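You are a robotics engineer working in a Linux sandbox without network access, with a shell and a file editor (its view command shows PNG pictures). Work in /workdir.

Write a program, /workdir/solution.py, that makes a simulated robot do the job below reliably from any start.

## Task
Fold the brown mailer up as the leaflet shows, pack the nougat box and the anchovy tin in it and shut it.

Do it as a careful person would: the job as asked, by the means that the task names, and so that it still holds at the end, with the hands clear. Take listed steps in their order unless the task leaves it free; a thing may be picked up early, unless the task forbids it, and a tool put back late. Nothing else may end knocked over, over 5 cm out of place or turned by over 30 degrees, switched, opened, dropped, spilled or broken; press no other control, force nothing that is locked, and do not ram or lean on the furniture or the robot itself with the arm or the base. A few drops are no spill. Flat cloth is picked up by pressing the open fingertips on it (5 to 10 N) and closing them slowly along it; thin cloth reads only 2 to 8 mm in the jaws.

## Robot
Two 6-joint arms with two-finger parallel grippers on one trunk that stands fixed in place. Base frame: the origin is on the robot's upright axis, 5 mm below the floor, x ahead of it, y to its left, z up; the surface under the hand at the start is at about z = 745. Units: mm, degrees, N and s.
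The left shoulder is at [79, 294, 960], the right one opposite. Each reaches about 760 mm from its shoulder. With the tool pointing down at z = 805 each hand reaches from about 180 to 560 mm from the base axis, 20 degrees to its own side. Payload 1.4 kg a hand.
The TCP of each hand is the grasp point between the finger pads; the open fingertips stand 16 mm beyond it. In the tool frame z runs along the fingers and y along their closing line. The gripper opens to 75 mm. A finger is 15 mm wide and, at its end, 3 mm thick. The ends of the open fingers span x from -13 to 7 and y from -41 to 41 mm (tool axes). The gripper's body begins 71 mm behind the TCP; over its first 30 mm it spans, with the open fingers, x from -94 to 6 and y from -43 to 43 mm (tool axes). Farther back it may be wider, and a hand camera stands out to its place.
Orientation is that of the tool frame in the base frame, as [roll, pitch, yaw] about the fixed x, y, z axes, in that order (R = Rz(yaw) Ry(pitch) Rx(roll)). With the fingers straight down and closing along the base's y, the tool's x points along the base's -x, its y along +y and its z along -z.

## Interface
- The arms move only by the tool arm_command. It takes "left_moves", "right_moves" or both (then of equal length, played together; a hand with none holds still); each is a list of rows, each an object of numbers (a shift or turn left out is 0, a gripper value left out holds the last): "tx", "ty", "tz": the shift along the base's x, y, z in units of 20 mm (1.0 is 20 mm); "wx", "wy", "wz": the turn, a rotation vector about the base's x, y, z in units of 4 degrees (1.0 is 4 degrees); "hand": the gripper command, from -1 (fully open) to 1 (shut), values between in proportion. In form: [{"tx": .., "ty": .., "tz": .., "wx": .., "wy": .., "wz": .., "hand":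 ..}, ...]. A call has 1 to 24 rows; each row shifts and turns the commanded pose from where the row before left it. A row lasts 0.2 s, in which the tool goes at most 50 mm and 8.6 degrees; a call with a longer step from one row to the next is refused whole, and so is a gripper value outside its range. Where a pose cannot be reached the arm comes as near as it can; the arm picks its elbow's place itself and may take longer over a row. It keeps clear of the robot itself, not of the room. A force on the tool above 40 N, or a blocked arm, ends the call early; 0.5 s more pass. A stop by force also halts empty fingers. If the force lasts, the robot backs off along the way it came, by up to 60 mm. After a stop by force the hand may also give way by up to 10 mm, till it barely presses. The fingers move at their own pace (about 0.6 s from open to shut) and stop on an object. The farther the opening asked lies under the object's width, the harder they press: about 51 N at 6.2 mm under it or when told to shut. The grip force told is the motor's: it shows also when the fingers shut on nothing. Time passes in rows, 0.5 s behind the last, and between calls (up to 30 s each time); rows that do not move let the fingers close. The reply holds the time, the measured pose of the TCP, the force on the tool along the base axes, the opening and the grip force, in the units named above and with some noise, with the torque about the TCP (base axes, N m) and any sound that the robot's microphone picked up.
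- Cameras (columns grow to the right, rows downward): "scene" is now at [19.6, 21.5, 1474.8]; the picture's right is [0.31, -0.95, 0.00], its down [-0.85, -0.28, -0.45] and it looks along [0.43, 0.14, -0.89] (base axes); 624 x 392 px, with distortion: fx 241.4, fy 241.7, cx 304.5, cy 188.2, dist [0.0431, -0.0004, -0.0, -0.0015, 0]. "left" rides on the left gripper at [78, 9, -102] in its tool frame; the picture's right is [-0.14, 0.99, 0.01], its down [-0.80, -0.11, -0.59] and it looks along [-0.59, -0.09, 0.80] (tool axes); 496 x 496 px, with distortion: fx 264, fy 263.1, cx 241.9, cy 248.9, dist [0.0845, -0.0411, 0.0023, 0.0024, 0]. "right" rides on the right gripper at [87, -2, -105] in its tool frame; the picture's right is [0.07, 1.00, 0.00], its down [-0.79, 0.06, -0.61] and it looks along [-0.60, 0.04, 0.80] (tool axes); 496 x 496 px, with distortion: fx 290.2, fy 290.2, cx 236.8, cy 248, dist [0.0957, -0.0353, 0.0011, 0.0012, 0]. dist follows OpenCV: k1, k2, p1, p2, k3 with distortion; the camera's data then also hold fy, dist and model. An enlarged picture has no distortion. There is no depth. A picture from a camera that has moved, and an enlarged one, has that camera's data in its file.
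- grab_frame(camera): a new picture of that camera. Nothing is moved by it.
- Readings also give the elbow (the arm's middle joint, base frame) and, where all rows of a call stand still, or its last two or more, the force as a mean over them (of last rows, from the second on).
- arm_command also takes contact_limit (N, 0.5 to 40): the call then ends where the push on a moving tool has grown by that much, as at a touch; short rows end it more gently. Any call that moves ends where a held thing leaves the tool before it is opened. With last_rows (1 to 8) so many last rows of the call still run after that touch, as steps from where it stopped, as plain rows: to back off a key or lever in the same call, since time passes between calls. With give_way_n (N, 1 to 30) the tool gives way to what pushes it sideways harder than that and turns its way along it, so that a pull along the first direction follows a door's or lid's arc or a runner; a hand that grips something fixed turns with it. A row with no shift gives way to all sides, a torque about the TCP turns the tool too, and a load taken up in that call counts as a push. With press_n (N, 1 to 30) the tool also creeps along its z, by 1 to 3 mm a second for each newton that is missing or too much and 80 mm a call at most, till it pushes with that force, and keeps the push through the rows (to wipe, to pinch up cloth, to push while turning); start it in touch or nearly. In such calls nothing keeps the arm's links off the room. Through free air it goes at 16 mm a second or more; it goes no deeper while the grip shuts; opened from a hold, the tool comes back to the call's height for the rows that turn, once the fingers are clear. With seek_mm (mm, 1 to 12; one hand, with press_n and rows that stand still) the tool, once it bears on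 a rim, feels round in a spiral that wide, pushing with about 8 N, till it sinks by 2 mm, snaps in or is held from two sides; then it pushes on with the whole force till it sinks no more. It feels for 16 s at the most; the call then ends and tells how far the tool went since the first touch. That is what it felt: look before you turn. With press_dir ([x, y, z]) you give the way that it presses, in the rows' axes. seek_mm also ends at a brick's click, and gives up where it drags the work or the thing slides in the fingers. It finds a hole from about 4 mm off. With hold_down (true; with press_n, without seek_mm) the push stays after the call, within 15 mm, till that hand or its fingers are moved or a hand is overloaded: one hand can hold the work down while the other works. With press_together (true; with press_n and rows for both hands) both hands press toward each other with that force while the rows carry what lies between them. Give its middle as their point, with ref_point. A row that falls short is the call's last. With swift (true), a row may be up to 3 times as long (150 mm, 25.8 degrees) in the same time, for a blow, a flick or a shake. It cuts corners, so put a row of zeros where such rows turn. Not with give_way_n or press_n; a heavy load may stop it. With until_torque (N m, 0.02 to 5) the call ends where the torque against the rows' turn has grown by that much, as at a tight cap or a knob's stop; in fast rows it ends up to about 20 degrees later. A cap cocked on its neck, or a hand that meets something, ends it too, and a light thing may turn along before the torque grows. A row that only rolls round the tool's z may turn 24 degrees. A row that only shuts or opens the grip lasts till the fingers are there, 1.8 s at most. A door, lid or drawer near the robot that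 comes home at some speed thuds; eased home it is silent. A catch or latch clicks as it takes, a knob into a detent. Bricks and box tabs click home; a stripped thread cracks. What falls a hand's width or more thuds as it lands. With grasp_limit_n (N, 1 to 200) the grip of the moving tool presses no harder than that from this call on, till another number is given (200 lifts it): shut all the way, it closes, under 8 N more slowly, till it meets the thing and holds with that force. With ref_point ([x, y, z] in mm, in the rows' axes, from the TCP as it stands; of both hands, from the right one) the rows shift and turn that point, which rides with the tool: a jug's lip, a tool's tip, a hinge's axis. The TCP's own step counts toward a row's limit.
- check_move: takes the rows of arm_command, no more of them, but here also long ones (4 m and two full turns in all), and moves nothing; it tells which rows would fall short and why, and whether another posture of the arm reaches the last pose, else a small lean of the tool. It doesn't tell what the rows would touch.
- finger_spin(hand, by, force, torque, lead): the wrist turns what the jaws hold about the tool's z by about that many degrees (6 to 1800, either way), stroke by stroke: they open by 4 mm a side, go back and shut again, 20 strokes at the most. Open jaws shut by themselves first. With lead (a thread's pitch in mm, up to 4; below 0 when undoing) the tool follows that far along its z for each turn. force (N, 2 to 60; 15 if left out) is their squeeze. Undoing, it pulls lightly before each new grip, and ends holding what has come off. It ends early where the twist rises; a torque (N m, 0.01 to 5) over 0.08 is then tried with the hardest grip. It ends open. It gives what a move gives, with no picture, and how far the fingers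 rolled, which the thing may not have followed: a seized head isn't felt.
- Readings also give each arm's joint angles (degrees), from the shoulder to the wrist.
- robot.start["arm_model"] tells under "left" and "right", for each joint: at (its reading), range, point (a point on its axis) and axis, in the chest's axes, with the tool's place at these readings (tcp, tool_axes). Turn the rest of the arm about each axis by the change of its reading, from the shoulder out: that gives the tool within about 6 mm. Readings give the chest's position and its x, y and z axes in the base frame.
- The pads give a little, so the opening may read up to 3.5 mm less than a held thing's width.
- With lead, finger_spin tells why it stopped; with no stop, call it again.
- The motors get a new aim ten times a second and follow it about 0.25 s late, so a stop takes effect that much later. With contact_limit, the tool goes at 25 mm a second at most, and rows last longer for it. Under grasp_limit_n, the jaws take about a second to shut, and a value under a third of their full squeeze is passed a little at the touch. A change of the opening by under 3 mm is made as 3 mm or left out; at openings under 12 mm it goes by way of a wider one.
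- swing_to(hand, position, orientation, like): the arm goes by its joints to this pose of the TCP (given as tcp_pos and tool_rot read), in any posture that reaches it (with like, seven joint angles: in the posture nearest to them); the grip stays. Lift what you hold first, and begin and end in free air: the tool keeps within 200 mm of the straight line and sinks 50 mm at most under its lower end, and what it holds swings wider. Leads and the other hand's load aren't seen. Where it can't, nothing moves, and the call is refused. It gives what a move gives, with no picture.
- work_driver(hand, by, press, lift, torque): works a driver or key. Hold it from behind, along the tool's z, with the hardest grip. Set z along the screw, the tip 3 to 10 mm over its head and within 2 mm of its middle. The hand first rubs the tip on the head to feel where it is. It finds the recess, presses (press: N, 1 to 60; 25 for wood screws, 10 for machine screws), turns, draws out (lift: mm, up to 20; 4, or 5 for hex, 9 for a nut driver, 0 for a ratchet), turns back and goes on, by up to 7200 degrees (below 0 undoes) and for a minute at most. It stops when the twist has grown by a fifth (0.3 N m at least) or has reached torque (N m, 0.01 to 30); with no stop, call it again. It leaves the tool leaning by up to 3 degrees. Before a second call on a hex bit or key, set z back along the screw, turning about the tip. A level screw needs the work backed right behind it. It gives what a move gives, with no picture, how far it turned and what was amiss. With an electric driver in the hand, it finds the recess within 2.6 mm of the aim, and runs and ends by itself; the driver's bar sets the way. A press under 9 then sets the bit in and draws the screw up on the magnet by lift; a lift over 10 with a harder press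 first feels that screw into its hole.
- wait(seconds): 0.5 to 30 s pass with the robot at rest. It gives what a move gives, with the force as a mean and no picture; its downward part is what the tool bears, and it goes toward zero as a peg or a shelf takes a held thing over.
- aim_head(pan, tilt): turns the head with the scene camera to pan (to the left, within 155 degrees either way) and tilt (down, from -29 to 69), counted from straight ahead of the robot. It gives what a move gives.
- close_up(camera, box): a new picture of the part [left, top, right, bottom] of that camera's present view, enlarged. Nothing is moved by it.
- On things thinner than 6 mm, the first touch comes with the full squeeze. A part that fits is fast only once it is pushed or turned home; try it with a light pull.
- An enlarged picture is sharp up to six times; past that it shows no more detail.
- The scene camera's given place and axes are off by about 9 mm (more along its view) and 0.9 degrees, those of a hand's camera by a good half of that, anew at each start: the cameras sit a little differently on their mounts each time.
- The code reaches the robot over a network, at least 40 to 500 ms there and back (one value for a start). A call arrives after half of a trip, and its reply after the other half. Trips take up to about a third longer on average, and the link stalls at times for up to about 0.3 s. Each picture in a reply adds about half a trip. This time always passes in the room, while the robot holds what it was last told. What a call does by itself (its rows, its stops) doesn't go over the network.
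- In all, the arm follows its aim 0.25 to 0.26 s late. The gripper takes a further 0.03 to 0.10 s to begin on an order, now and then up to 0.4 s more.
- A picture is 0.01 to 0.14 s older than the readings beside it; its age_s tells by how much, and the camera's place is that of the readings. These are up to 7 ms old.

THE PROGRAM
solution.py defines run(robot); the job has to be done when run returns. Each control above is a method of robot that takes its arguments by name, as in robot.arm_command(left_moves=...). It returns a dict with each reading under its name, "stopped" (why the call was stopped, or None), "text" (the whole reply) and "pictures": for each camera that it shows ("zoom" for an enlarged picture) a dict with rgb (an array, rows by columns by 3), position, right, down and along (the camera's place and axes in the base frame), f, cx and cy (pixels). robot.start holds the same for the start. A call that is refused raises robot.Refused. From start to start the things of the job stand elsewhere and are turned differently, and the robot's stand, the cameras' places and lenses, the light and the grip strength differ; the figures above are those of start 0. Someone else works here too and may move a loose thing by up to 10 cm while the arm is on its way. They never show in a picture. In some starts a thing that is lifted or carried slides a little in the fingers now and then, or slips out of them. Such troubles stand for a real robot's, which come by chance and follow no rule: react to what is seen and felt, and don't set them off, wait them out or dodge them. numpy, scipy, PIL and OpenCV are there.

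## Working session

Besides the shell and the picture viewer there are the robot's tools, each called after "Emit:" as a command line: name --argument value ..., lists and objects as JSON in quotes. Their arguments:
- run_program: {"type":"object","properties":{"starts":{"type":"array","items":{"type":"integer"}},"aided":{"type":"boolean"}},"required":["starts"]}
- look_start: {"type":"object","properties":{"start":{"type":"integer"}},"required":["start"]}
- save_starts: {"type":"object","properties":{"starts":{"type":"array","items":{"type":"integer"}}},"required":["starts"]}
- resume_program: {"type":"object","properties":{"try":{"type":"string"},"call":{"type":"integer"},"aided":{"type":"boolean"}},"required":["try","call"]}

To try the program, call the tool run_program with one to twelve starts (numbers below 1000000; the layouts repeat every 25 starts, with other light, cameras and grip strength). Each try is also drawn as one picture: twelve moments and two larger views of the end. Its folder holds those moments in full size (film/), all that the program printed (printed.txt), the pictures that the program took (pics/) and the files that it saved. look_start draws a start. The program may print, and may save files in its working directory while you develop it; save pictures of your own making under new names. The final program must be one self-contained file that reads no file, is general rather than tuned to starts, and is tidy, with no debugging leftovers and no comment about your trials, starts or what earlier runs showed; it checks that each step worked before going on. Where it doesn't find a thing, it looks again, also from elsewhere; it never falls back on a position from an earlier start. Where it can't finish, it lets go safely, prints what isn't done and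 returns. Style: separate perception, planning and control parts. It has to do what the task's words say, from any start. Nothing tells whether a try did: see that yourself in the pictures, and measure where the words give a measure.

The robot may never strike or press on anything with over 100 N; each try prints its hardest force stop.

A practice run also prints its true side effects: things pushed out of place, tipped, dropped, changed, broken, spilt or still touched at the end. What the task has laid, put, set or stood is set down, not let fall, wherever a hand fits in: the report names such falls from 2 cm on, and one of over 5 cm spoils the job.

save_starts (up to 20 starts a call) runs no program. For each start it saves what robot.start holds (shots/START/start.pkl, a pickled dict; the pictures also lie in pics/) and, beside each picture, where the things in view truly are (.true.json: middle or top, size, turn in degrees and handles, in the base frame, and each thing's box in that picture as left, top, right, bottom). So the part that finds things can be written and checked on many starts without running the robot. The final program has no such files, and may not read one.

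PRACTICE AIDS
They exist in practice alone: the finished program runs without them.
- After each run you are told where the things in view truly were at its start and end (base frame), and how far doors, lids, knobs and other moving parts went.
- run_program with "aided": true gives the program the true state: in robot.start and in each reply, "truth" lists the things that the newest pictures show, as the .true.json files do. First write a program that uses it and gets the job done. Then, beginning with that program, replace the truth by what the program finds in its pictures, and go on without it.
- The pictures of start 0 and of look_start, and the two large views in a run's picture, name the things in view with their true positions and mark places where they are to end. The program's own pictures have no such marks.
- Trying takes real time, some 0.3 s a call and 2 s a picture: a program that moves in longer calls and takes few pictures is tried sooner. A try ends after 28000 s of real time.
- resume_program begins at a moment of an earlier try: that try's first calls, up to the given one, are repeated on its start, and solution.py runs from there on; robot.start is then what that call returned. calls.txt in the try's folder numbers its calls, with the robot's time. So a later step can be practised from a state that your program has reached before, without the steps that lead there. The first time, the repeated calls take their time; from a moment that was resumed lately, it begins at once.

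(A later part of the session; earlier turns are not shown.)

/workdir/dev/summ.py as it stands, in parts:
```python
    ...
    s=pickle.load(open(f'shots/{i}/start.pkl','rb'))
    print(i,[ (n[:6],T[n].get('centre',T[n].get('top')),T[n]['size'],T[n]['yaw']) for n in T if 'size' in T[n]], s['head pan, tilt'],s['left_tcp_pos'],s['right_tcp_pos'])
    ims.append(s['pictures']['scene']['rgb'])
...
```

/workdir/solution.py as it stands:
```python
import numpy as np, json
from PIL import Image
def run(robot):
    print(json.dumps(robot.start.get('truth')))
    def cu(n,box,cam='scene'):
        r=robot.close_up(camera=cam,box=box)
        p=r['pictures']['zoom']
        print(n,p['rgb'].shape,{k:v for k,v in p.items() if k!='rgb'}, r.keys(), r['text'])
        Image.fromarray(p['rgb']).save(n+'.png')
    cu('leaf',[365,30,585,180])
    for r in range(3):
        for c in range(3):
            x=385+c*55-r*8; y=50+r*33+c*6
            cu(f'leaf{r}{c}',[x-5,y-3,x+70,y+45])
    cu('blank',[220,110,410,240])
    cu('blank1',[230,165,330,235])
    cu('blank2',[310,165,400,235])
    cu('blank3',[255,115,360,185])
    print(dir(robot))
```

```bash
cd /workdir; ls -R runs/003_start1; head -c 6000 runs/003_start1/printed.txt; cat runs/003_start1/calls.txt; python3 -c "
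from PIL import Image; import numpy as np
d='runs/003_start1/'
Image.fromarray(np.vstack([np.hstack([np.array(Image.open(d+f'leaf{r}{c}.png')) for c in range(3)]) for r in range(3)])).save('dev/leaf.png')
Image.fromarray(np.vstack([np.hstack([np.array(Image.open(d+f'{n}.png')) for n in r]) for r in [['blank','blank3'],['blank1','blank2']]])).save('dev/blank.png')
"
```

```text
runs/003_start1:
blank.png
blank1.png
blank2.png
blank3.png
calls.txt
film
film.png
leaf.png
leaf00.png
leaf01.png
leaf02.png
leaf10.png
leaf11.png
leaf12.png
leaf20.png
leaf21.png
leaf22.png
pics
printed.txt
solution.py

runs/003_start1/film:
00_0s.png
01_0s.png
02_0s.png
03_0s.png
04_0s.png
05_0s.png
06_3s.png
07_3s.png
08_3s.png
09_3s.png
10_3s.png
11_3s.png

runs/003_start1/pics:
000_left.json
000_left.png
000_right.json
000_right.png
000_scene.json
000_scene.png
001_zoom.json
001_zoom.png
002_zoom.json
002_zoom.png
003_zoom.json
003_zoom.png
004_zoom.json
004_zoom.png
005_zoom.json
005_zoom.png
006_zoom.json
006_zoom.png
007_zoom.json
007_zoom.png
008_zoom.json
008_zoom.png
009_zoom.json
009_zoom.png
010_zoom.json
010_zoom.png
011_zoom.json
011_zoom.png
012_zoom.json
012_zoom.png
013_zoom.json
013_zoom.png
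014_zoom.json
014_zoom.png
[{"name": "brown mailer", "centre": [480.0, 114.0, 744.0], "size": [186.0, 108.0, 3.0], "yaw": -72.0, "tilt": 0, "foot_top_z": [742.0, 745.0]}, {"name": "nougat box", "centre": [461.0, 516.0, 751.0], "size": [135.0, 50.0, 17.0], "yaw": -109.0, "tilt": 0, "foot_top_z": [742.0, 759.0]}, {"name": "brown mailer inside", "top": [484.0, 115.0, 745.0], "size": [142.0, 81.0], "yaw": -72.0}, {"name": "anchovy tin", "centre": [535.0, -206.0, 752.0], "size": [101.0, 47.0, 19.0], "yaw": -36.0, "tilt": 0, "foot_top_z": [742.0, 761.0]}, {"name": "steel barrel", "centre": [235.0, 754.0, 790.0], "size": [60.0, 60.0, 96.0], "yaw": -127.0, "tilt": 0, "foot_top_z": [742.0, 838.0]}, {"name": "piston", "centre": [156.0, 764.0, 766.0], "size": [45.0, 45.0, 48.0], "yaw": -41.0, "tilt": 0, "foot_top_z": [742.0, 791.0]}, {"name": "brown mailer left inner wall", "centre": [421.0, 296.0, 744.0], "handles": [[414.0, 317.0, 744.0]], "moves": "turns", "axis": [0.95, 0.31, 0.0], "pivot": [430.0, 267.0, 744.0], "now": 0.0, "shut_open": [90.0, 0.0]}, {"name": "brown mailer left wall top", "centre": [431.0, 264.0, 744.0], "moves": "turns", "axis": [0.95, 0.31, 0.0], "pivot": [433.0, 261.0, 744.0], "now": 0.0, "shut_open": [90.0, 0.0]}, {"name": "brown mailer left front ear", "centre": [366.0, 197.0, 744.0], "handles": [[364.0, 215.0, 744.0]], "moves": "turns", "axis": [0.95, 0.31, 0.0], "pivot": [371.0, 173.0, 744.0], "now": -0.0, "shut_open": [90.0, 0.0]}]
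leaf (388, 624, 3) {'position': array([  24.6,   17.2, 1478.1]), 'right': array([ 0.2361, -0.9717,  0.    ]), 'down': array([-0.8438, -0.205 , -0.4959]), 'along': array([ 0.4819,  0.1171, -0.8684]), 'f': 806.0, 'cx': -102.5, 'cy': 438.2, 'age_s': 0.038} dict_keys(['stopped', 'text', '2.64 times; it has an f, cx and cy of its own', 'truth', 'pictures']) 2.64 times; it has an f, cx and cy of its own
leaf00 (388, 624, 3) {'position': array([  24.6,   17.2, 1478.1]), 'right': array([ 0.236 , -0.9717,  0.    ]), 'down': array([-0.8438, -0.205 , -0.4959]), 'along': array([ 0.4819,  0.1171, -0.8684]), 'f': 2500.8, 'cx': -548.2, 'cy': 1225.9, 'age_s': 0.027} dict_keys(['stopped', 'text', '8.19 times; it has an f, cx and cy of its own', 'truth', 'pictures']) 8.19 times; it has an f, cx and cy of its own
leaf01 (388, 624, 3) {'position': array([  24.6,   17.2, 1478.1]), 'right': array([ 0.236 , -0.9717,  0.    ]), 'down': array([-0.8438, -0.205 , -0.4959]), 'along': array([ 0.4819,  0.1171, -0.8684]), 'f': 2488.3, 'cx': -967.6, 'cy': 1164.5, 'age_s': 0.039} dict_keys(['stopped', 'text', '8.15 times; it has an f, cx and cy of its own', 'truth', 'pictures']) 8.15 times; it has an f, cx and cy of its own
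leaf02 (388, 624, 3) {'position': array([  24.6,   17.2, 1478.1]), 'right': array([ 0.236 , -0.9717,  0.    ]), 'down': array([-0.8438, -0.205 , -0.4959]), 'along': array([ 0.4819,  0.1171, -0.8684]), 'f': 2500.8, 'cx': -1387.3, 'cy': 1111.6, 'age_s': 0.038} dict_keys(['stopped', 'text', '8.19 times; it has an f, cx and cy of its own', 'truth', 'pictures']) 8.19 times; it has an f, cx and cy of its own
leaf10 (388, 624, 3) {'position': array([  24.6,   17.2, 1478.1]), 'right': array([ 0.236 , -0.9717,  0.    ]), 'down': array([-0.8438, -0.205 , -0.4959]), 'along': array([ 0.4819,  0.1171, -0.8684]), 'f': 2479.9, 'cx': -482.7, 'cy': 959.3, 'age_s': 0.024} dict_keys(['stopped', 'text', '8.12 times; it has an f, cx and cy of its own', 'truth', 'pictures']) 8.12 times; it has an f, cx and cy of its own
leaf11 (388, 624, 3) {'position': array([  24.6,   17.2, 1478.1]), 'right': array([ 0.236 , -0.9717,  0.    ]), 'down': array([-0.8438, -0.205 , -0.4959]), 'along': array([ 0.4819,  0.1171, -0.8684]), 'f': 2479.9, 'cx': -908.0, 'cy': 905.6, 'age_s': 0.046} dict_keys(['stopped', 'text', '8.12 times; it has an f, cx and cy of its own', 'truth', 'pictures']) 8.12 times; it has an f, cx and cy of its own
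leaf12 (388, 624, 3) {'position': array([  24.6,   17.2, 1478.1]), 'right': array([ 0.236 , -0.9717,  0.    ]), 'down': array([-0.8438, -0.205 , -0.4959]), 'along': array([ 0.4819,  0.1171, -0.8684]), 'f': 2505.0, 'cx': -1336.8, 'cy': 857.2, 'age_s': 0.035} dict_keys(['stopped', 'text', '8.20 times; it has an f, cx and cy of its own', 'truth', 'pictures']) 8.20 times; it has an f, cx and cy of its own
leaf20 (388, 624, 3) {'position': array([  24.6,   17.2, 1478.1]), 'right': array([ 0.236 , -0.9717,  0.    ]), 'down': array([-0.8438, -0.205 , -0.4959]), 'along': array([ 0.4819,  0.1171, -0.8684]), 'f': 2467.6, 'cx': -418.8, 'cy': 694.9, 'age_s': 0.034} dict_keys(['stopped', 'text', '8.08 times; it has an f, cx and cy of its own', 'truth', 'pictures']) 8.08 times; it has an f, cx and cy of its own
leaf21 (388, 624, 3) {'position': array([  24.6,   17.2, 1478.1]), 'right': array([ 0.236 , -0.9717,  0.    ]), 'down': array([-0.8438, -0.205 , -0.4959]), 'along': array([ 0.4819,  0.1171, -0.8684]), 'f': 2484.1, 'cx': -852.4, 'cy': 646.3, 'age_s': 0.023} dict_keys(['stopped', 'text', '8.13 times; it has an f, cx and cy of its own', 'truth', 'pictures']) 8.13 times; it has an f, cx and cy of its own
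leaf22 (388, 624, 3) {'position': array([  24.6,   17.2, 1478.1]), 'right': array([ 0.236 , -0.9717,  0.    ]), 'down': array([-0.8438, -0.205 , -0.4959]), 'along': array([ 0.4819,  0.1171, -0.8684]), 'f': 2513.4, 'cx': -1286.7, 'cy': 599.5, 'age_s': 0.022} dict_keys(['stopped', 'text', '8.23 times; it has an f, cx and cy of its own', 'truth', 'pictures']) 8.23 times; it has an f, cx and cy of its own
blank (388, 624, 3) {'position': array([  24.6,   17.2, 1478.1]), 'right': array([ 0.236 , -0.9717,  0.    ]), 'down': array([-0.8438, -0.205 , -0.4959]), 'along': array([ 0.4819,  0.1171, -0.8684]), 'f': 913.4, 'cx': 296.8, 'cy': 266.5, 'age_s': 0.031} dict_keys(['stopped', 'text', '2.99 times; it has an f, cx and cy of its own', 'truth', 'pictures']) 2.99 times; it has an f, cx and cy of its own
blank1 (388, 624, 3) {'position': array([  24.6,   17.2, 1478.1]), 'right': array([ 0.236 , -0.9717,  0.    1 0.1 s close_up
2 0.2 s close_up
3 0.4 s close_up
4 0.6 s close_up
5 0.8 s close_up
6 1.0 s close_up
7 1.2 s close_up
8 1.4 s close_up
9 1.6 s close_up
10 1.8 s close_up
11 2.1 s close_up
12 2.3 s close_up
13 2.5 s close_up
14 2.7 s close_up
```

View /workdir/dev/leaf.png

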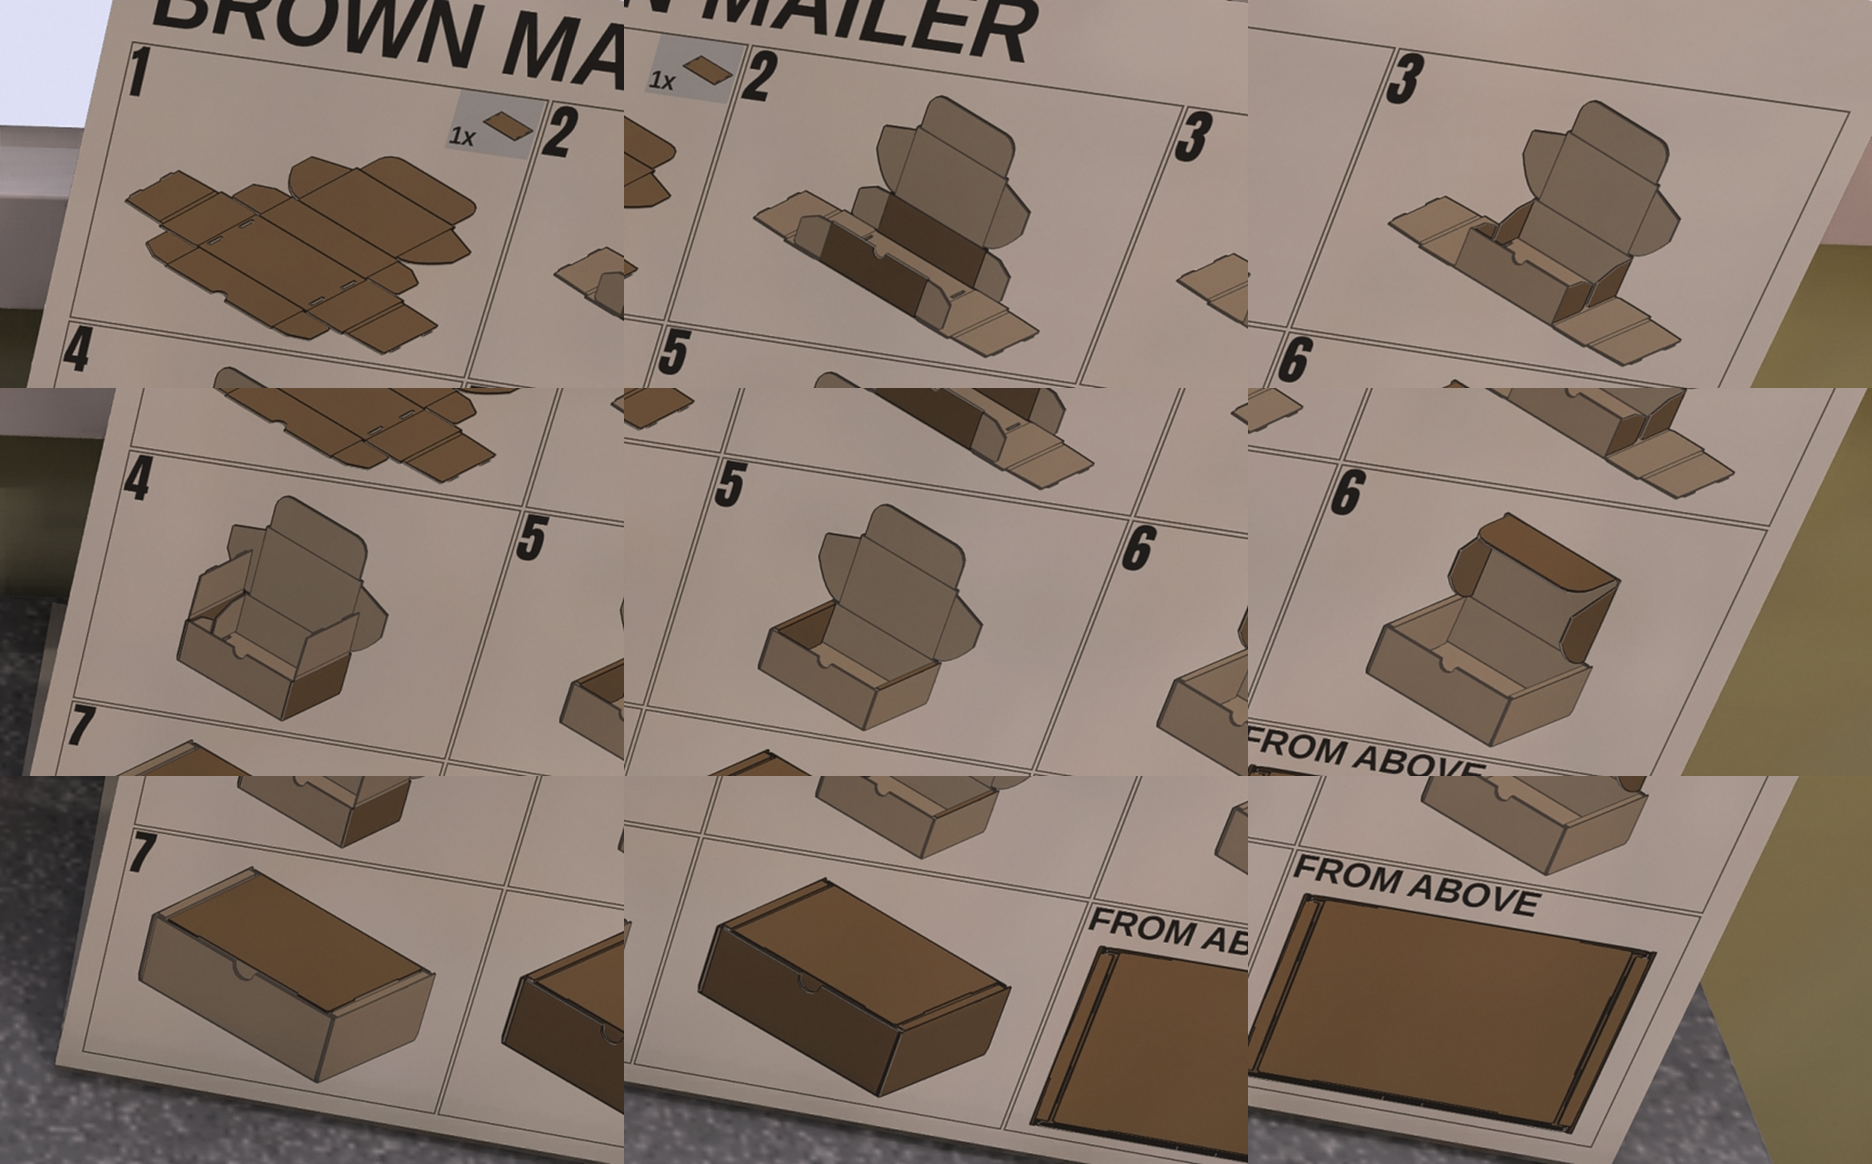

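View /workdir/dev/blank.png

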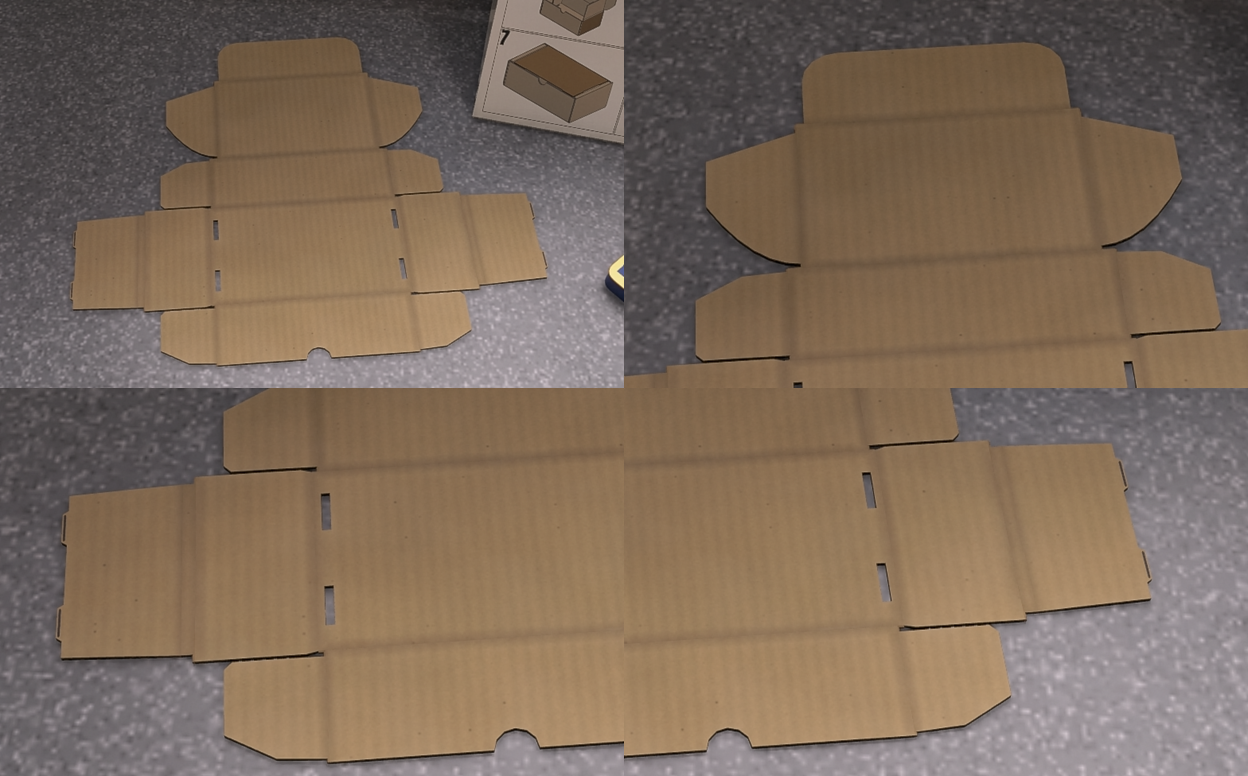

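```bash
cd /workdir; which gcc g++ cc clang; python3 -c "
import pkgutil; print(sorted(m.name for m in pkgutil.iter_modules() if 'site-packages' in str(m.module_finder)))"; cat > dev/geo.py <<'E'
import json,pickle,numpy as np
from collections import defaultdict
A=defaultdict(lambda: defaultdict(list))
for i in range(25):
    T={}
    for c in ['scene','left','right']:
        for t in json.load(open(f'shots/{i}/pics/000_{c}.true.json'))['things']: T[t['name']]=t
    m=T['brown mailer']; c=np.array(m['centre']); a=np.radians(m['yaw'])
    R=np.array([[np.cos(a),-np.sin(a),0],[np.sin(a),np.cos(a),0],[0,0,1]])
    for n,t in T.items():
        if 'pivot' in t:
            A[n]['c'].append((np.array(t['centre'])-c)@R)
            A[n]['p'].append((np.array(t['pivot'])-c)@R)
            A[n]['a'].append(np.array(t['axis'])@R)
            A[n]['now'].append([t['now']]+t['shut_open'])
            if 'handles' in t: A[n]['h'].append((np.array(t['handles'][0])-c)@R)
np.set_printoptions(precision=1,suppress=True)
for n in sorted(A):
    print(n[13:],len(A[n]['c']),{k:np.mean(v,0).round(1).tolist() for k,v in A[n].items()})
E
python3 dev/geo.py
```

```text
['OpenGL', 'PIL', 'absl', 'etils', 'fsspec', 'glfw', 'importlib_resources', 'mujoco', 'numpy', 'scipy', 'typing_extensions', 'zipp']
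back wall 22 {'c': [-0.0, 84.5, 0.0], 'p': [-0.0, 53.9, 0.0], 'a': [1.0, 0.0, 0.0], 'now': [0.0, 90.0, 0.0]}
front wall 21 {'c': [0.0, -84.3, 0.0], 'p': [-0.1, -54.1, 0.0], 'a': [-1.0, -0.0, 0.0], 'now': [0.0, 90.0, 0.0]}
left back ear 12 {'c': [-113.5, 83.1, 0.0], 'p': [-89.8, 85.2, 0.0], 'a': [0.0, 1.0, 0.0], 'now': [0.0, 90.0, 0.0], 'h': [-131.8, 79.2, 0.0]}
left front ear 21 {'c': [-113.7, -83.3, 0.0], 'p': [-90.0, -85.4, 0.0], 'a': [-0.0, 1.0, 0.0], 'now': [0.0, 90.0, 0.0], 'h': [-132.0, -79.4, 0.0]}
left inner wall 18 {'c': [-191.2, 0.3, 0.0], 'p': [-161.1, 0.0, 0.0], 'a': [0.0, 1.0, 0.0], 'now': [0.0, 90.0, 0.0], 'h': [-213.5, 0.1, 0.0]}
left lid wing 9 {'c': [-104.1, 167.8, 0.0], 'p': [-81.7, 165.7, 0.0], 'a': [0.0, 1.0, 0.0], 'now': [0.0, 90.0, 0.0], 'h': [-125.8, 178.4, 0.0]}
left outer wall 18 {'c': [-124.0, -0.0, 0.0], 'p': [-93.4, -0.1, 0.0], 'a': [-0.0, 1.0, 0.0], 'now': [0.0, 90.0, 0.0]}
left wall top 16 {'c': [-157.8, -0.0, 0.0], 'p': [-154.3, 0.1, 0.0], 'a': [0.0, 1.0, 0.0], 'now': [0.0, 90.0, 0.0]}
lid 9 {'c': [-0.5, 167.1, 0.0], 'p': [-0.5, 114.9, 0.0], 'a': [1.0, 0.0, 0.0], 'now': [0.0, 90.0, 0.0]}
right back ear 20 {'c': [113.7, 82.8, 0.0], 'p': [89.9, 84.9, 0.0], 'a': [-0.0, -1.0, 0.0], 'now': [0.0, 90.0, 0.0], 'h': [131.9, 79.0, 0.0]}
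right front ear 21 {'c': [113.6, -83.4, 0.0], 'p': [89.9, -85.5, 0.0], 'a': [-0.0, -1.0, 0.0], 'now': [0.0, 90.0, 0.0], 'h': [131.7, -79.5, 0.0]}
right inner wall 18 {'c': [191.0, -0.1, 0.0], 'p': [161.0, -0.1, 0.0], 'a': [0.0, -1.0, 0.0], 'now': [0.0, 90.0, 0.0], 'h': [213.3, -0.1, 0.0]}
right lid wing 9 {'c': [104.1, 167.9, 0.0], 'p': [81.7, 165.6, 0.0], 'a': [0.0, -1.0, 0.0], 'now': [0.0, 90.0, 0.0], 'h': [125.8, 178.5, 0.0]}
right outer wall 22 {'c': [124.0, -0.2, 0.0], 'p': [93.1, -0.2, 0.0], 'a': [0.0, -1.0, 0.0], 'now': [0.0, 90.0, 0.0]}
right wall top 20 {'c': [157.7, -0.2, 0.0], 'p': [154.3, -0.0, 0.0], 'a': [0.0, -1.0, 0.0], 'now': [0.0, 90.0, 0.0]}
tuck flap 4 {'c': [-0.9, 246.6, 0.0], 'p': [-0.9, 219.7, 0.0], 'a': [1.0, 0.0, 0.0], 'now': [0.0, 90.0, 0.0], 'h': [-0.9, 265.5, 0.0]}which: no gcc in (/usr/local/sbin:/usr/local/bin:/usr/sbin:/usr/bin:/sbin:/bin)
which: no g++ in (/usr/local/sbin:/usr/local/bin:/usr/sbin:/usr/bin:/sbin:/bin)
which: no cc in (/usr/local/sbin:/usr/local/bin:/usr/sbin:/usr/bin:/sbin:/bin)
which: no clang in (/usr/local/sbin:/usr/local/bin:/usr/sbin:/usr/bin:/sbin:/bin)
```

View /workdir/runs/003_start1/film.png

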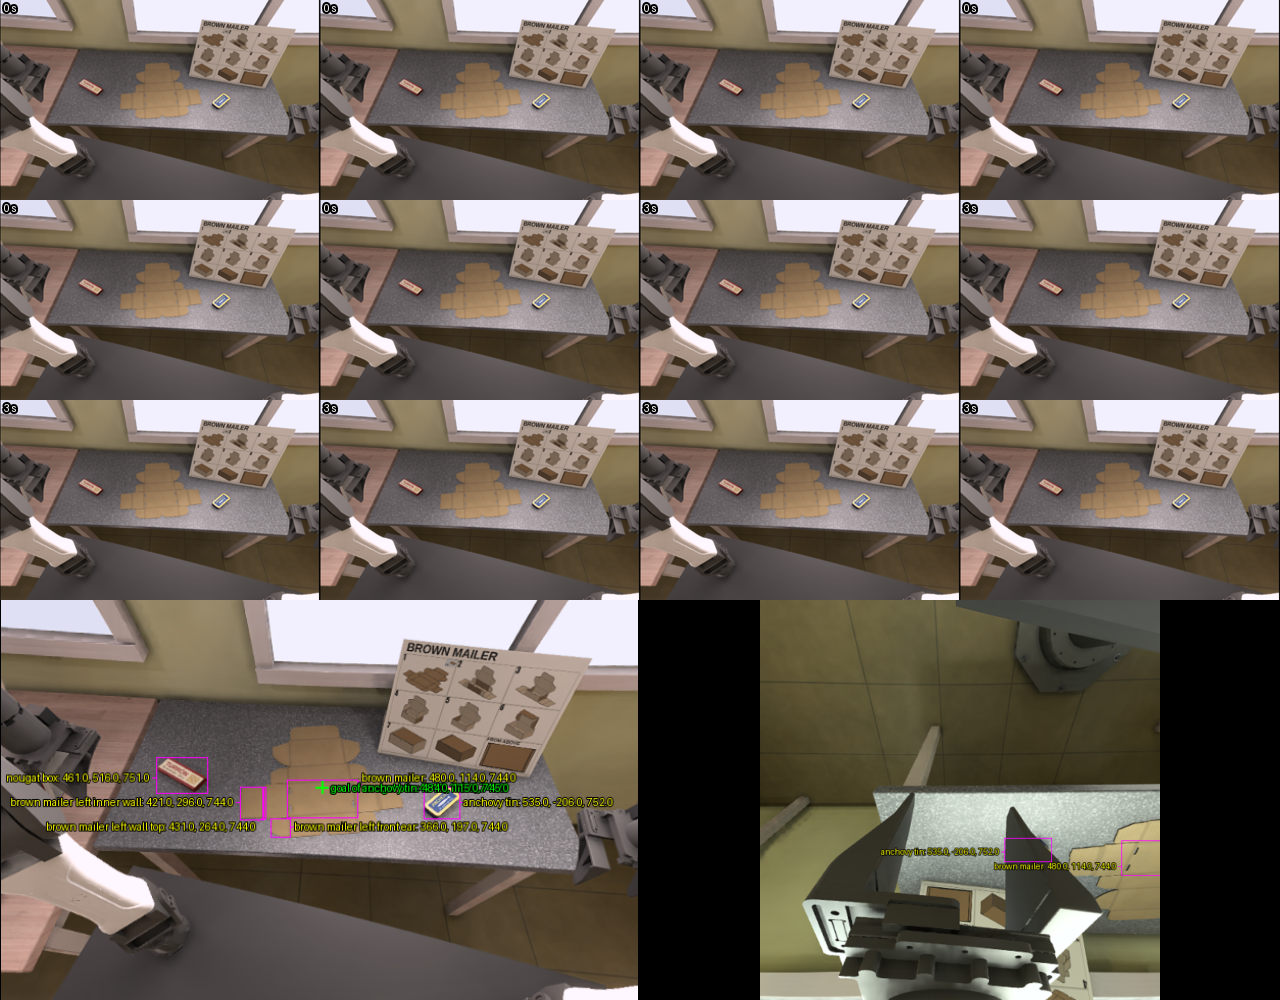

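View /workdir/dev/all1.png

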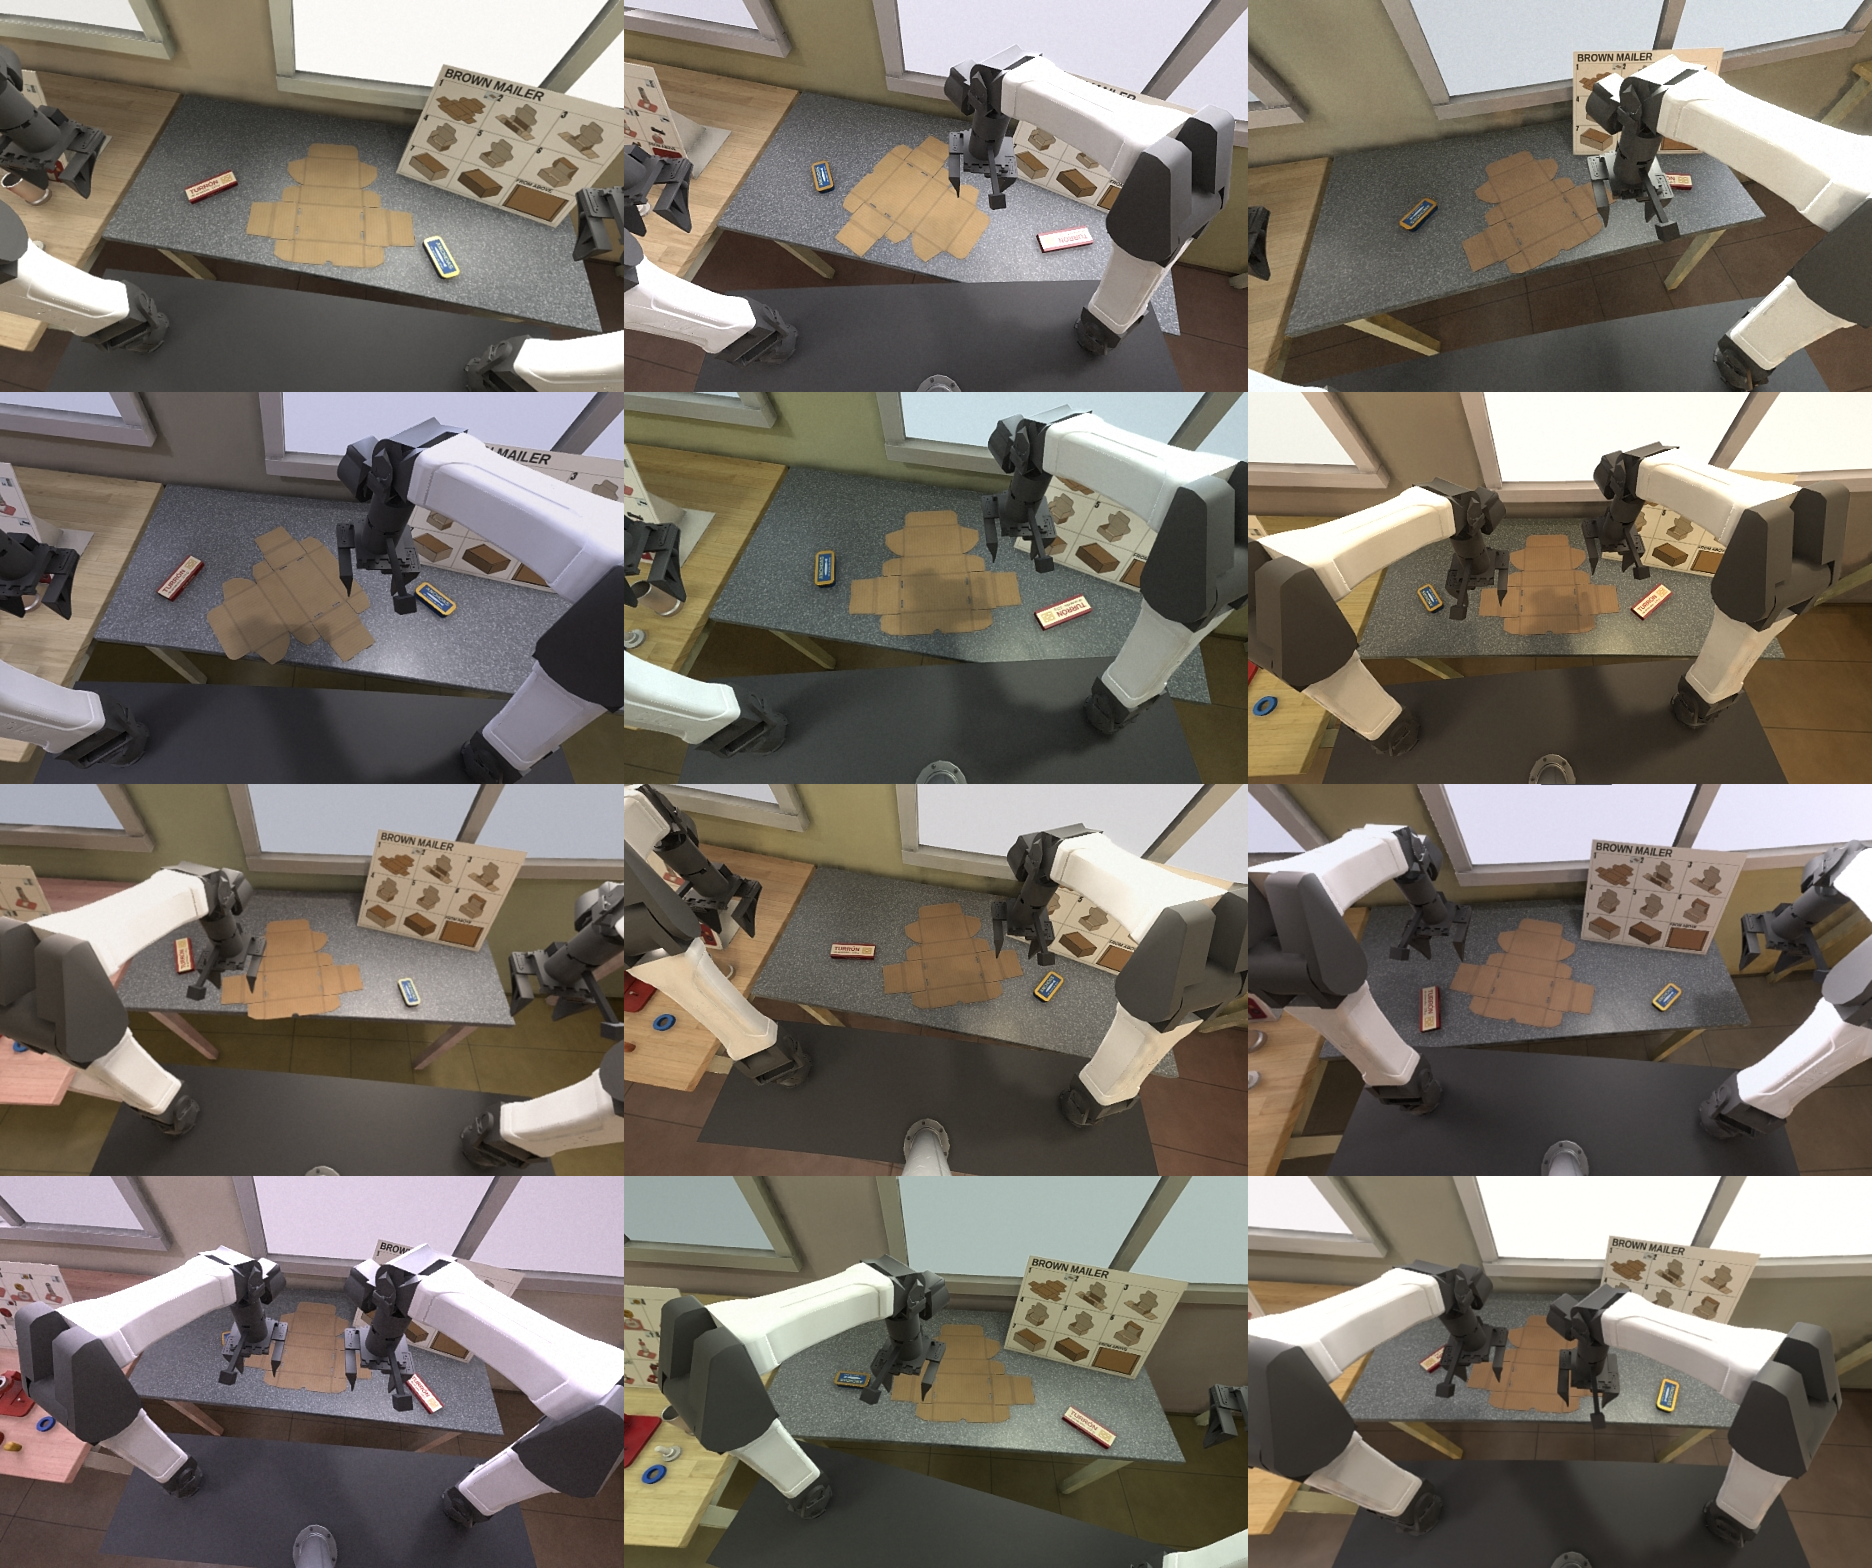

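```bash
cd /workdir; python3 -c "
import mujoco; print(mujoco.__version__)"; for g in osmesa egl; do MUJOCO_GL=$g python3 -c "
import mujoco
m=mujoco.MjModel.from_xml_string('<mujoco><worldbody><light pos=\"0 0 1\"/><geom size=\".1\"/></worldbody></mujoco>')
d=mujoco.MjData(m); r=mujoco.Renderer(m,200,200); mujoco.mj_forward(m,d); r.update_scene(d); print(r.render().mean())" 2>&1 | tail -1; done; df -h /workdir /tmp; lscpu | head -20
```

```text
3.10.0
AttributeError: 'NoneType' object has no attribute 'glGetError'
AttributeError: 'NoneType' object has no attribute 'eglQueryString'
Filesystem      Size  Used Avail Use% Mounted on
/dev/vda        252G  1.5G   80G   2% /
/dev/vda        252G  1.5G   80G   2% /bash: lscpu: command not found
```

```bash
cd /workdir; mkdir -p dev/exp; cat > dev/base0.py <<'E'
import numpy as np, time, pickle, json, cv2
from scipy.spatial.transform import Rotation as Rot
from PIL import Image
np.set_printoptions(precision=1, suppress=True, linewidth=200)
def rv(v): return Rot.from_rotvec(np.radians(np.asarray(v,float))).as_matrix()
def logr(R): return np.degrees(Rot.from_matrix(R).as_rotvec())
def unit(v): v=np.asarray(v,float); return v/np.linalg.norm(v)
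DOWN=np.diag([-1.,1,-1])
def frame(z,x=None,y=None):
    z=unit(z)
    if x is not None:
        x=unit(np.asarray(x,float)-z*np.dot(x,z)); y=np.cross(z,x)
    else:
        y=unit(np.asarray(y,float)-z*np.dot(y,z)); x=np.cross(y,z)
    return np.array([x,y,z]).T
class Bot:
    def __init__(s,robot):
        s.r=robot; s.last=robot.start; s.log=[]; s.truth={}
        s.cmd={h:s.pose(h) for h in ('left','right')}
        s.note('start',{},robot.start)
    def pose(s,h,r=None):
        r=r or s.last
        return np.array(r[h+'_tcp_pos'],float),Rot.from_euler('xyz',r[h+'_tool_rot'],degrees=True).as_matrix()
    def note(s,name,kw,r):
        e={k:v for k,v in r.items() if k!='pictures'}
        e['call']=name; e['kw']=kw; e['cmd']={h:(p.copy(),R.copy()) for h,(p,R) in s.cmd.items()}; e['wall']=time.time()
        s.log.append(e)
        if 'left_tcp_pos' in r: s.last=r
        for t in r.get('truth',[]) or []: s.truth[t['name'].replace('brown mailer ','')]=t
    def call(s,name,**kw):
        r=getattr(s.r,name)(**kw); s.note(name,kw,r); return r
    def pic(s,cam,box=None,tag=None):
        r=s.call('grab_frame',camera=cam) if box is None else s.call('close_up',camera=cam,box=[float(b) for b in box])
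        p=dict(r['pictures'][cam if box is None else 'zoom']); p['cam']=cam; p['tag']=tag
        s.log[-1]['pic']=p; s.log[-1]['state']={k:v for k,v in s.last.items() if k not in('pictures','text','truth')}
        return p
    def save(s): pickle.dump(s.log,open('log.pkl','wb'))
    def move(s,left=None,right=None,step=30,astep=7,hand={},settle=0,**kw):
        T={h:t for h,t in (('left',left),('right',right)) if t is not None}
        n=1
        for h,(p,R) in T.items():
            n=max(n,np.linalg.norm(p-s.cmd[h][0])/step,np.linalg.norm(logr(R@s.cmd[h][1].T))/astep)
        n=int(np.ceil(n)); rows={}
        for h,(p,R) in T.items():
            d=(np.asarray(p)-s.cmd[h][0])/n/20; w=logr(R@s.cmd[h][1].T)/n/4
            row=dict(zip(('tx','ty','tz','wx','wy','wz'),map(float,[*d,*w])))
            if h in hand: row['hand']=hand[h]
            rows[h]=[row]*n+[{'tx':0.0}]*settle
        for h,(p,R) in T.items(): s.cmd[h]=(np.array(p,float),R.copy())
        for i in range(0,n+settle,24):
            r=s.call('arm_command',**{h+'_moves':v[i:i+24] for h,v in rows.items()},**kw)
            if r['stopped']:
                print('STOP',r['stopped']); break
        return r
    def rep(s,h,tag=''):
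        p,R=s.pose(h)
        print(tag,h,'t',s.last['time_s'],'p',p,'err',p-s.cmd[h][0],logr(R@s.cmd[h][1].T),'F',s.last[h+'_ft_force'],'w',s.last[h+'_grip_width'])
def proj(p,X):
    X=np.atleast_2d(X)-p['position']; z=X@p['along']; x=X@p['right']/z; y=X@p['down']/z
    if 'dist' in p:
        k1,k2,p1,p2,k3=p['dist']; r2=x*x+y*y; k=1+k1*r2+k2*r2*r2
        x,y=x*k+2*p1*x*y+p2*(r2+2*x*x),y*k+p1*(r2+2*y*y)+2*p2*x*y
    return np.c_[p['cx']+p['f']*x,p['cy']+p.get('fy',p['f'])*y]
def boxof(p,X,m=5):
    u=proj(p,X); H,W=p['rgb'].shape[:2]
    return [max(0,u[:,0].min()-m),max(0,u[:,1].min()-m),min(W,u[:,0].max()+m),min(H,u[:,1].max()+m)]
E
cat > dev/exp/e1.py <<'E'
def run(robot):
    b=Bot(robot)
    try: go(b)
    finally: b.save()
def go(b):
    t=time.time()
    r=b.move(left=([330,200,950],DOWN),right=([330,-200,950],DOWN),hand={'left':1})
    print(time.time()-t,r['text'],list(r.keys()),list(r.get('pictures',{}).keys()), type(r), type(r.get('pictures')))
    for h in('left','right'): b.rep(h)
    for i in range(3):
        t=time.time(); b.move(left=b.cmd['left']); b.rep('left',time.time()-t)
    for i in range(8):
        t=time.time(); b.move(left=(b.cmd['left'][0]+[2,0,0],DOWN)); b.rep('left',time.time()-t)
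    for i in range(10):
        t=time.time(); b.move(left=(b.cmd['left'][0]+[-2,0,0],DOWN)); b.rep('left',time.time()-t)
    for i in range(8):
        t=time.time(); b.move(left=(b.cmd['left'][0]+[0,0,2],DOWN)); b.rep('left',time.time()-t)
    for i in range(10):
        t=time.time(); b.move(left=(b.cmd['left'][0]+[0,0,-2],DOWN)); b.rep('left',time.time()-t)
    r=b.call('aim_head',pan=0,tilt=58); print(r['text'],list(r.get('pictures',{}).keys()))
    t=time.time(); sc=b.pic('scene'); print('pic',time.time()-t, b.log[-1]['text'])
    b.move(right=([300,-400,950],DOWN))
    P=np.array([330,-40,1000.])
    for k,(x,hd) in enumerate([([-1,0,0],1),([-1,0,1],1),([0,0,1],1),([0,0,1],-1),([-1,0,0],-1),([-1,0,-1],-1),([0,0,-1],-1),([0,0,-1],1),([1,0,0],1)]):
        z=unit([0.6,-0.8,0]); e=np.array([0.8,0.6,0])
        R=frame(z,x=x[0]*e+np.array([0,0,x[2]]))
        r=b.move(left=(P,R),hand={'left':hd},settle=3); b.rep('left'); print(r['left_joint angles'], r['text'][:200])
        c=P-z*70
        t=time.time(); b.pic('scene',boxof(sc,[c+[70,90,0],c-[70,90,0]]),tag=f'g{k}'); print('zoom',time.time()-t)
E
cat dev/base0.py dev/exp/e1.py > solution.py
```

```text
(no output)
```

Emit:
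run_program --starts '[12]' --aided true

```text
start 12: the program ran to its end; ended at 84 s after 61 calls; force stops 0; side effects: none; picture: runs/004_start12/film.png
truly, at the start (base frame, mm): brown mailer middle [371.0, -13.0, 746.0], turned -87.0 degrees; nougat box middle [438.0, 332.0, 753.0], turned -54.0 degrees; brown mailer inside top [375.0, -13.0, 748.0], turned -87.0 degrees; anchovy tin middle [311.0, -292.0, 755.0], turned -157.0 degrees; piston middle [209.0, 701.0, 768.0], turned -123.0 degrees; mailer leaflet middle [588.0, -421.0, 877.0], turned -107.0 degrees; brown mailer right inner wall middle [381.0, -204.0, 746.0], turned to 0.0 degrees (shut 90.0, open 0.0); steel barrel middle [352.0, 775.0, 789.0], turned -121.0 degrees; brown mailer right wall top middle [379.0, -171.0, 746.0], turned to -0.0 degrees (shut 90.0, open 0.0); brown mailer left inner wall middle [360.0, 178.0, 746.0], turned to 0.0 degrees (shut 90.0, open 0.0); brown mailer right front ear middle [294.0, -131.0, 746.0], turned to -0.0 degrees (shut 90.0, open 0.0); brown mailer right outer wall middle [377.0, -137.0, 746.0], turned to -0.0 degrees (shut 90.0, open 0.0); brown mailer left wall top middle [362.0, 144.0, 746.0], turned to 0.0 degrees (shut 90.0, open 0.0)
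truly, at the end (base frame, mm): brown mailer middle [371.0, -13.0, 746.0], turned -87.0 degrees; nougat box middle [438.0, 332.0, 753.0], turned -54.0 degrees; anchovy tin middle [311.0, -292.0, 755.0], turned -157.0 degrees; brown mailer front wall middle [287.0, -18.0, 746.0], turned to 0.0 degrees (shut 90.0, open 0.0); brown mailer right front ear middle [294.0, -131.0, 746.0], turned to -0.0 degrees (shut 90.0, open 0.0); brown mailer right inner wall middle [381.0, -204.0, 746.0], turned to 0.0 degrees (shut 90.0, open 0.0); brown mailer right outer wall middle [377.0, -137.0, 746.0], turned to -0.0 degrees (shut 90.0, open 0.0); mailer leaflet middle [588.0, -421.0, 877.0], turned -107.0 degrees; brown mailer left front ear middle [282.0, 96.0, 746.0], turned to -0.0 degrees (shut 90.0, open 0.0); brown mailer right wall top middle [379.0, -171.0, 746.0], turned to -0.0 degrees (shut 90.0, open 0.0); brown mailer back wall middle [455.0, -9.0, 746.0], turned to -0.0 degrees (shut 90.0, open 0.0); brown mailer left outer wall middle [364.0, 111.0, 746.0], turned to -0.0 degrees (shut 90.0, open 0.0); brown mailer right back ear middle [460.0, -122.0, 746.0], turned to -0.0 degrees (shut 90.0, open 0.0); brown mailer left wall top middle [362.0, 144.0, 746.0], turned to 0.0 degrees (shut 90.0, open 0.0); brown mailer left back ear middle [448.0, 105.0, 746.0], turned to 0.0 degrees (shut 90.0, open 0.0); brown mailer left inner wall middle [360.0, 178.0, 746.0], turned to 0.0 degrees (shut 90.0, open 0.0)
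truly, parts that move: brown mailer right inner wall turns from 90 (shut) to 0 (open) degrees: 0 at the start, 0 to 0 on the way, 0 at the end; brown mailer right wall top turns from 90 (shut) to 0 (open) degrees: -0 at the start, -0 to -0 on the way, -0 at the end; brown mailer left inner wall turns from 90 (shut) to 0 (open) degrees: 0 at the start, 0 to 0 on the way, 0 at the end; brown mailer right front ear turns from 90 (shut) to 0 (open) degrees: -0 at the start, -0 to -0 on the way, -0 at the end; brown mailer right outer wall turns from 90 (shut) to 0 (open) degrees: -0 at the start, -0 to -0 on the way, -0 at the end; brown mailer left wall top turns from 90 (shut) to 0 (open) degrees: 0 at the start, 0 to 0 on the way, 0 at the end; brown mailer left outer wall turns from 90 (shut) to 0 (open) degrees: -0 at the start, -0 to -0 on the way, -0 at the end; brown mailer left front ear turns from 90 (shut) to 0 (open) degrees: -0 at the start, -0 to -0 on the way, -0 at the end
0
[41.6, 16.1, 0.0, 152.6, -78.8, 78.2, 117.2] time_s: 61.7
left_tcp_pos: [332.9, -38.8, 1005.7]
left_tool_rot: [-89.9, -27.2, -143.4]
left_ft_force: [0.6, -0.1, 2.6]
left_torque: [0.09, 0.06, -0.06]
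left_grip_width: 0.0
left_grip_force: 41.5
left
zoom 0.7162504196166992
 left t 64.5 p [ 332.3  -39.  1005.2] err [2.3 1.  5.2] [ 37.6 -50.3  -0.1] F [0.0, 0.4, 2.7] w 74.3
[41.8, 16.1, 0.0, 152.7, -78.9, 78.6, 117.2] time_s: 64.5
left_tcp_pos: [332.3, -39.0, 1005.2]
left_tool_rot: [-90.0, -27.2, -143.2]
left_ft_force: [0.0, 0.4, 2.7]
left_mean force: [0.9, 0.39, 2.91]
left_torque: [0.09, 0.03, -0.03]
left_grip_wid
zoom 0.9600417613983154
 left t 69.4 p [328.1 -35.8 990.2] err [-1.9  4.2 -9.8] [ 37.8 -48.7  -0.3] F [-0.1, 1.6, -4.0] w 74.3
[46.0, 1.5, 0.0, 151.5, -62.0, 83.1, 28.3] time_s: 69.4
left_tcp_pos: [328.1, -35.8, 990.2]
left_tool_rot: [-92.0, 61.6, -144.6]
left_ft_force: [-0.1, 1.6, -4.0]
left_mean force: [0.49, 1.16, -3.63]
left_torque: [-0.04, -0.01, -0.05]
left_grip
zoom 0.6497836112976074
 left t 73.1 p [327.9 -36.  992.4] err [-2.1  4.  -7.6] [ 37.8 -48.9  -0.4] F [0.3, 2.3, -1.0] w 74.3
[53.2, -0.2, 0.0, 151.3, -60.2, 90.1, -16.8] time_s: 73.1
left_tcp_pos: [327.9, -36.0, 992.4]
left_tool_rot: [93.2, 73.2, 40.0]
left_ft_force: [0.3, 2.3, -1.0]
left_mean force: [-0.06, 1.74, -1.21]
left_torque: [-0.02, -0.01, -0.05]
left_grip_wi
zoom 0.883185863494873
 left t 76.8 p [ 331.2  -39.6 1005.1] err [1.2 0.4 5.1] [ 36.5 -49.7   0.2] F [1.7, 1.7, 2.3] w 74.3
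[58.5, 4.5, 0.0, 151.6, -66.7, 95.2, -61.6] time_s: 76.8
left_tcp_pos: [331.2, -39.6, 1005.1]
left_tool_rot: [89.3, 28.4, 36.4]
left_ft_force: [1.7, 1.7, 2.3]
left_mean force: [1.04, 0.6, 2.47]
left_torque: [0.05, 0.08, -0.02]
left_grip_width: 
zoom 1.1388630867004395
 left t 79.6 p [ 331.4  -39.6 1005.4] err [1.4 0.4 5.4] [ 36.4 -49.8   0.2] F [0.2, -0.2, 1.7] w 0.0
[58.5, 4.6, 0.0, 151.6, -66.9, 95.2, -61.8] time_s: 79.6
left_tcp_pos: [331.4, -39.6, 1005.4]
left_tool_rot: [89.2, 28.3, 36.3]
left_ft_force: [0.2, -0.2, 1.7]
left_mean force: [0.43, 0.12, 2.35]
left_torque: [0.03, 0.07, -0.04]
left_grip_width
zoom 0.8357934951782227
 left t 83.1 p [ 330.2  -41.1 1002.9] err [ 0.2 -1.1  2.9] [ 14.6 -19.9  -0. ] F [-0.5, -1.0, 3.1] w 0.0
[59.1, 16.1, 0.0, 153.5, -79.9, 95.9, -114.7] time_s: 83.1
left_tcp_pos: [330.2, -41.1, 1002.9]
left_tool_rot: [89.7, -24.7, 36.9]
left_ft_force: [-0.5, -1.0, 3.1]
left_torque: [-0.08, 0.2, 0.01]
left_grip_width: 0.0
left_grip_force: 42.3
left_jo
zoom 1.063107967376709
```

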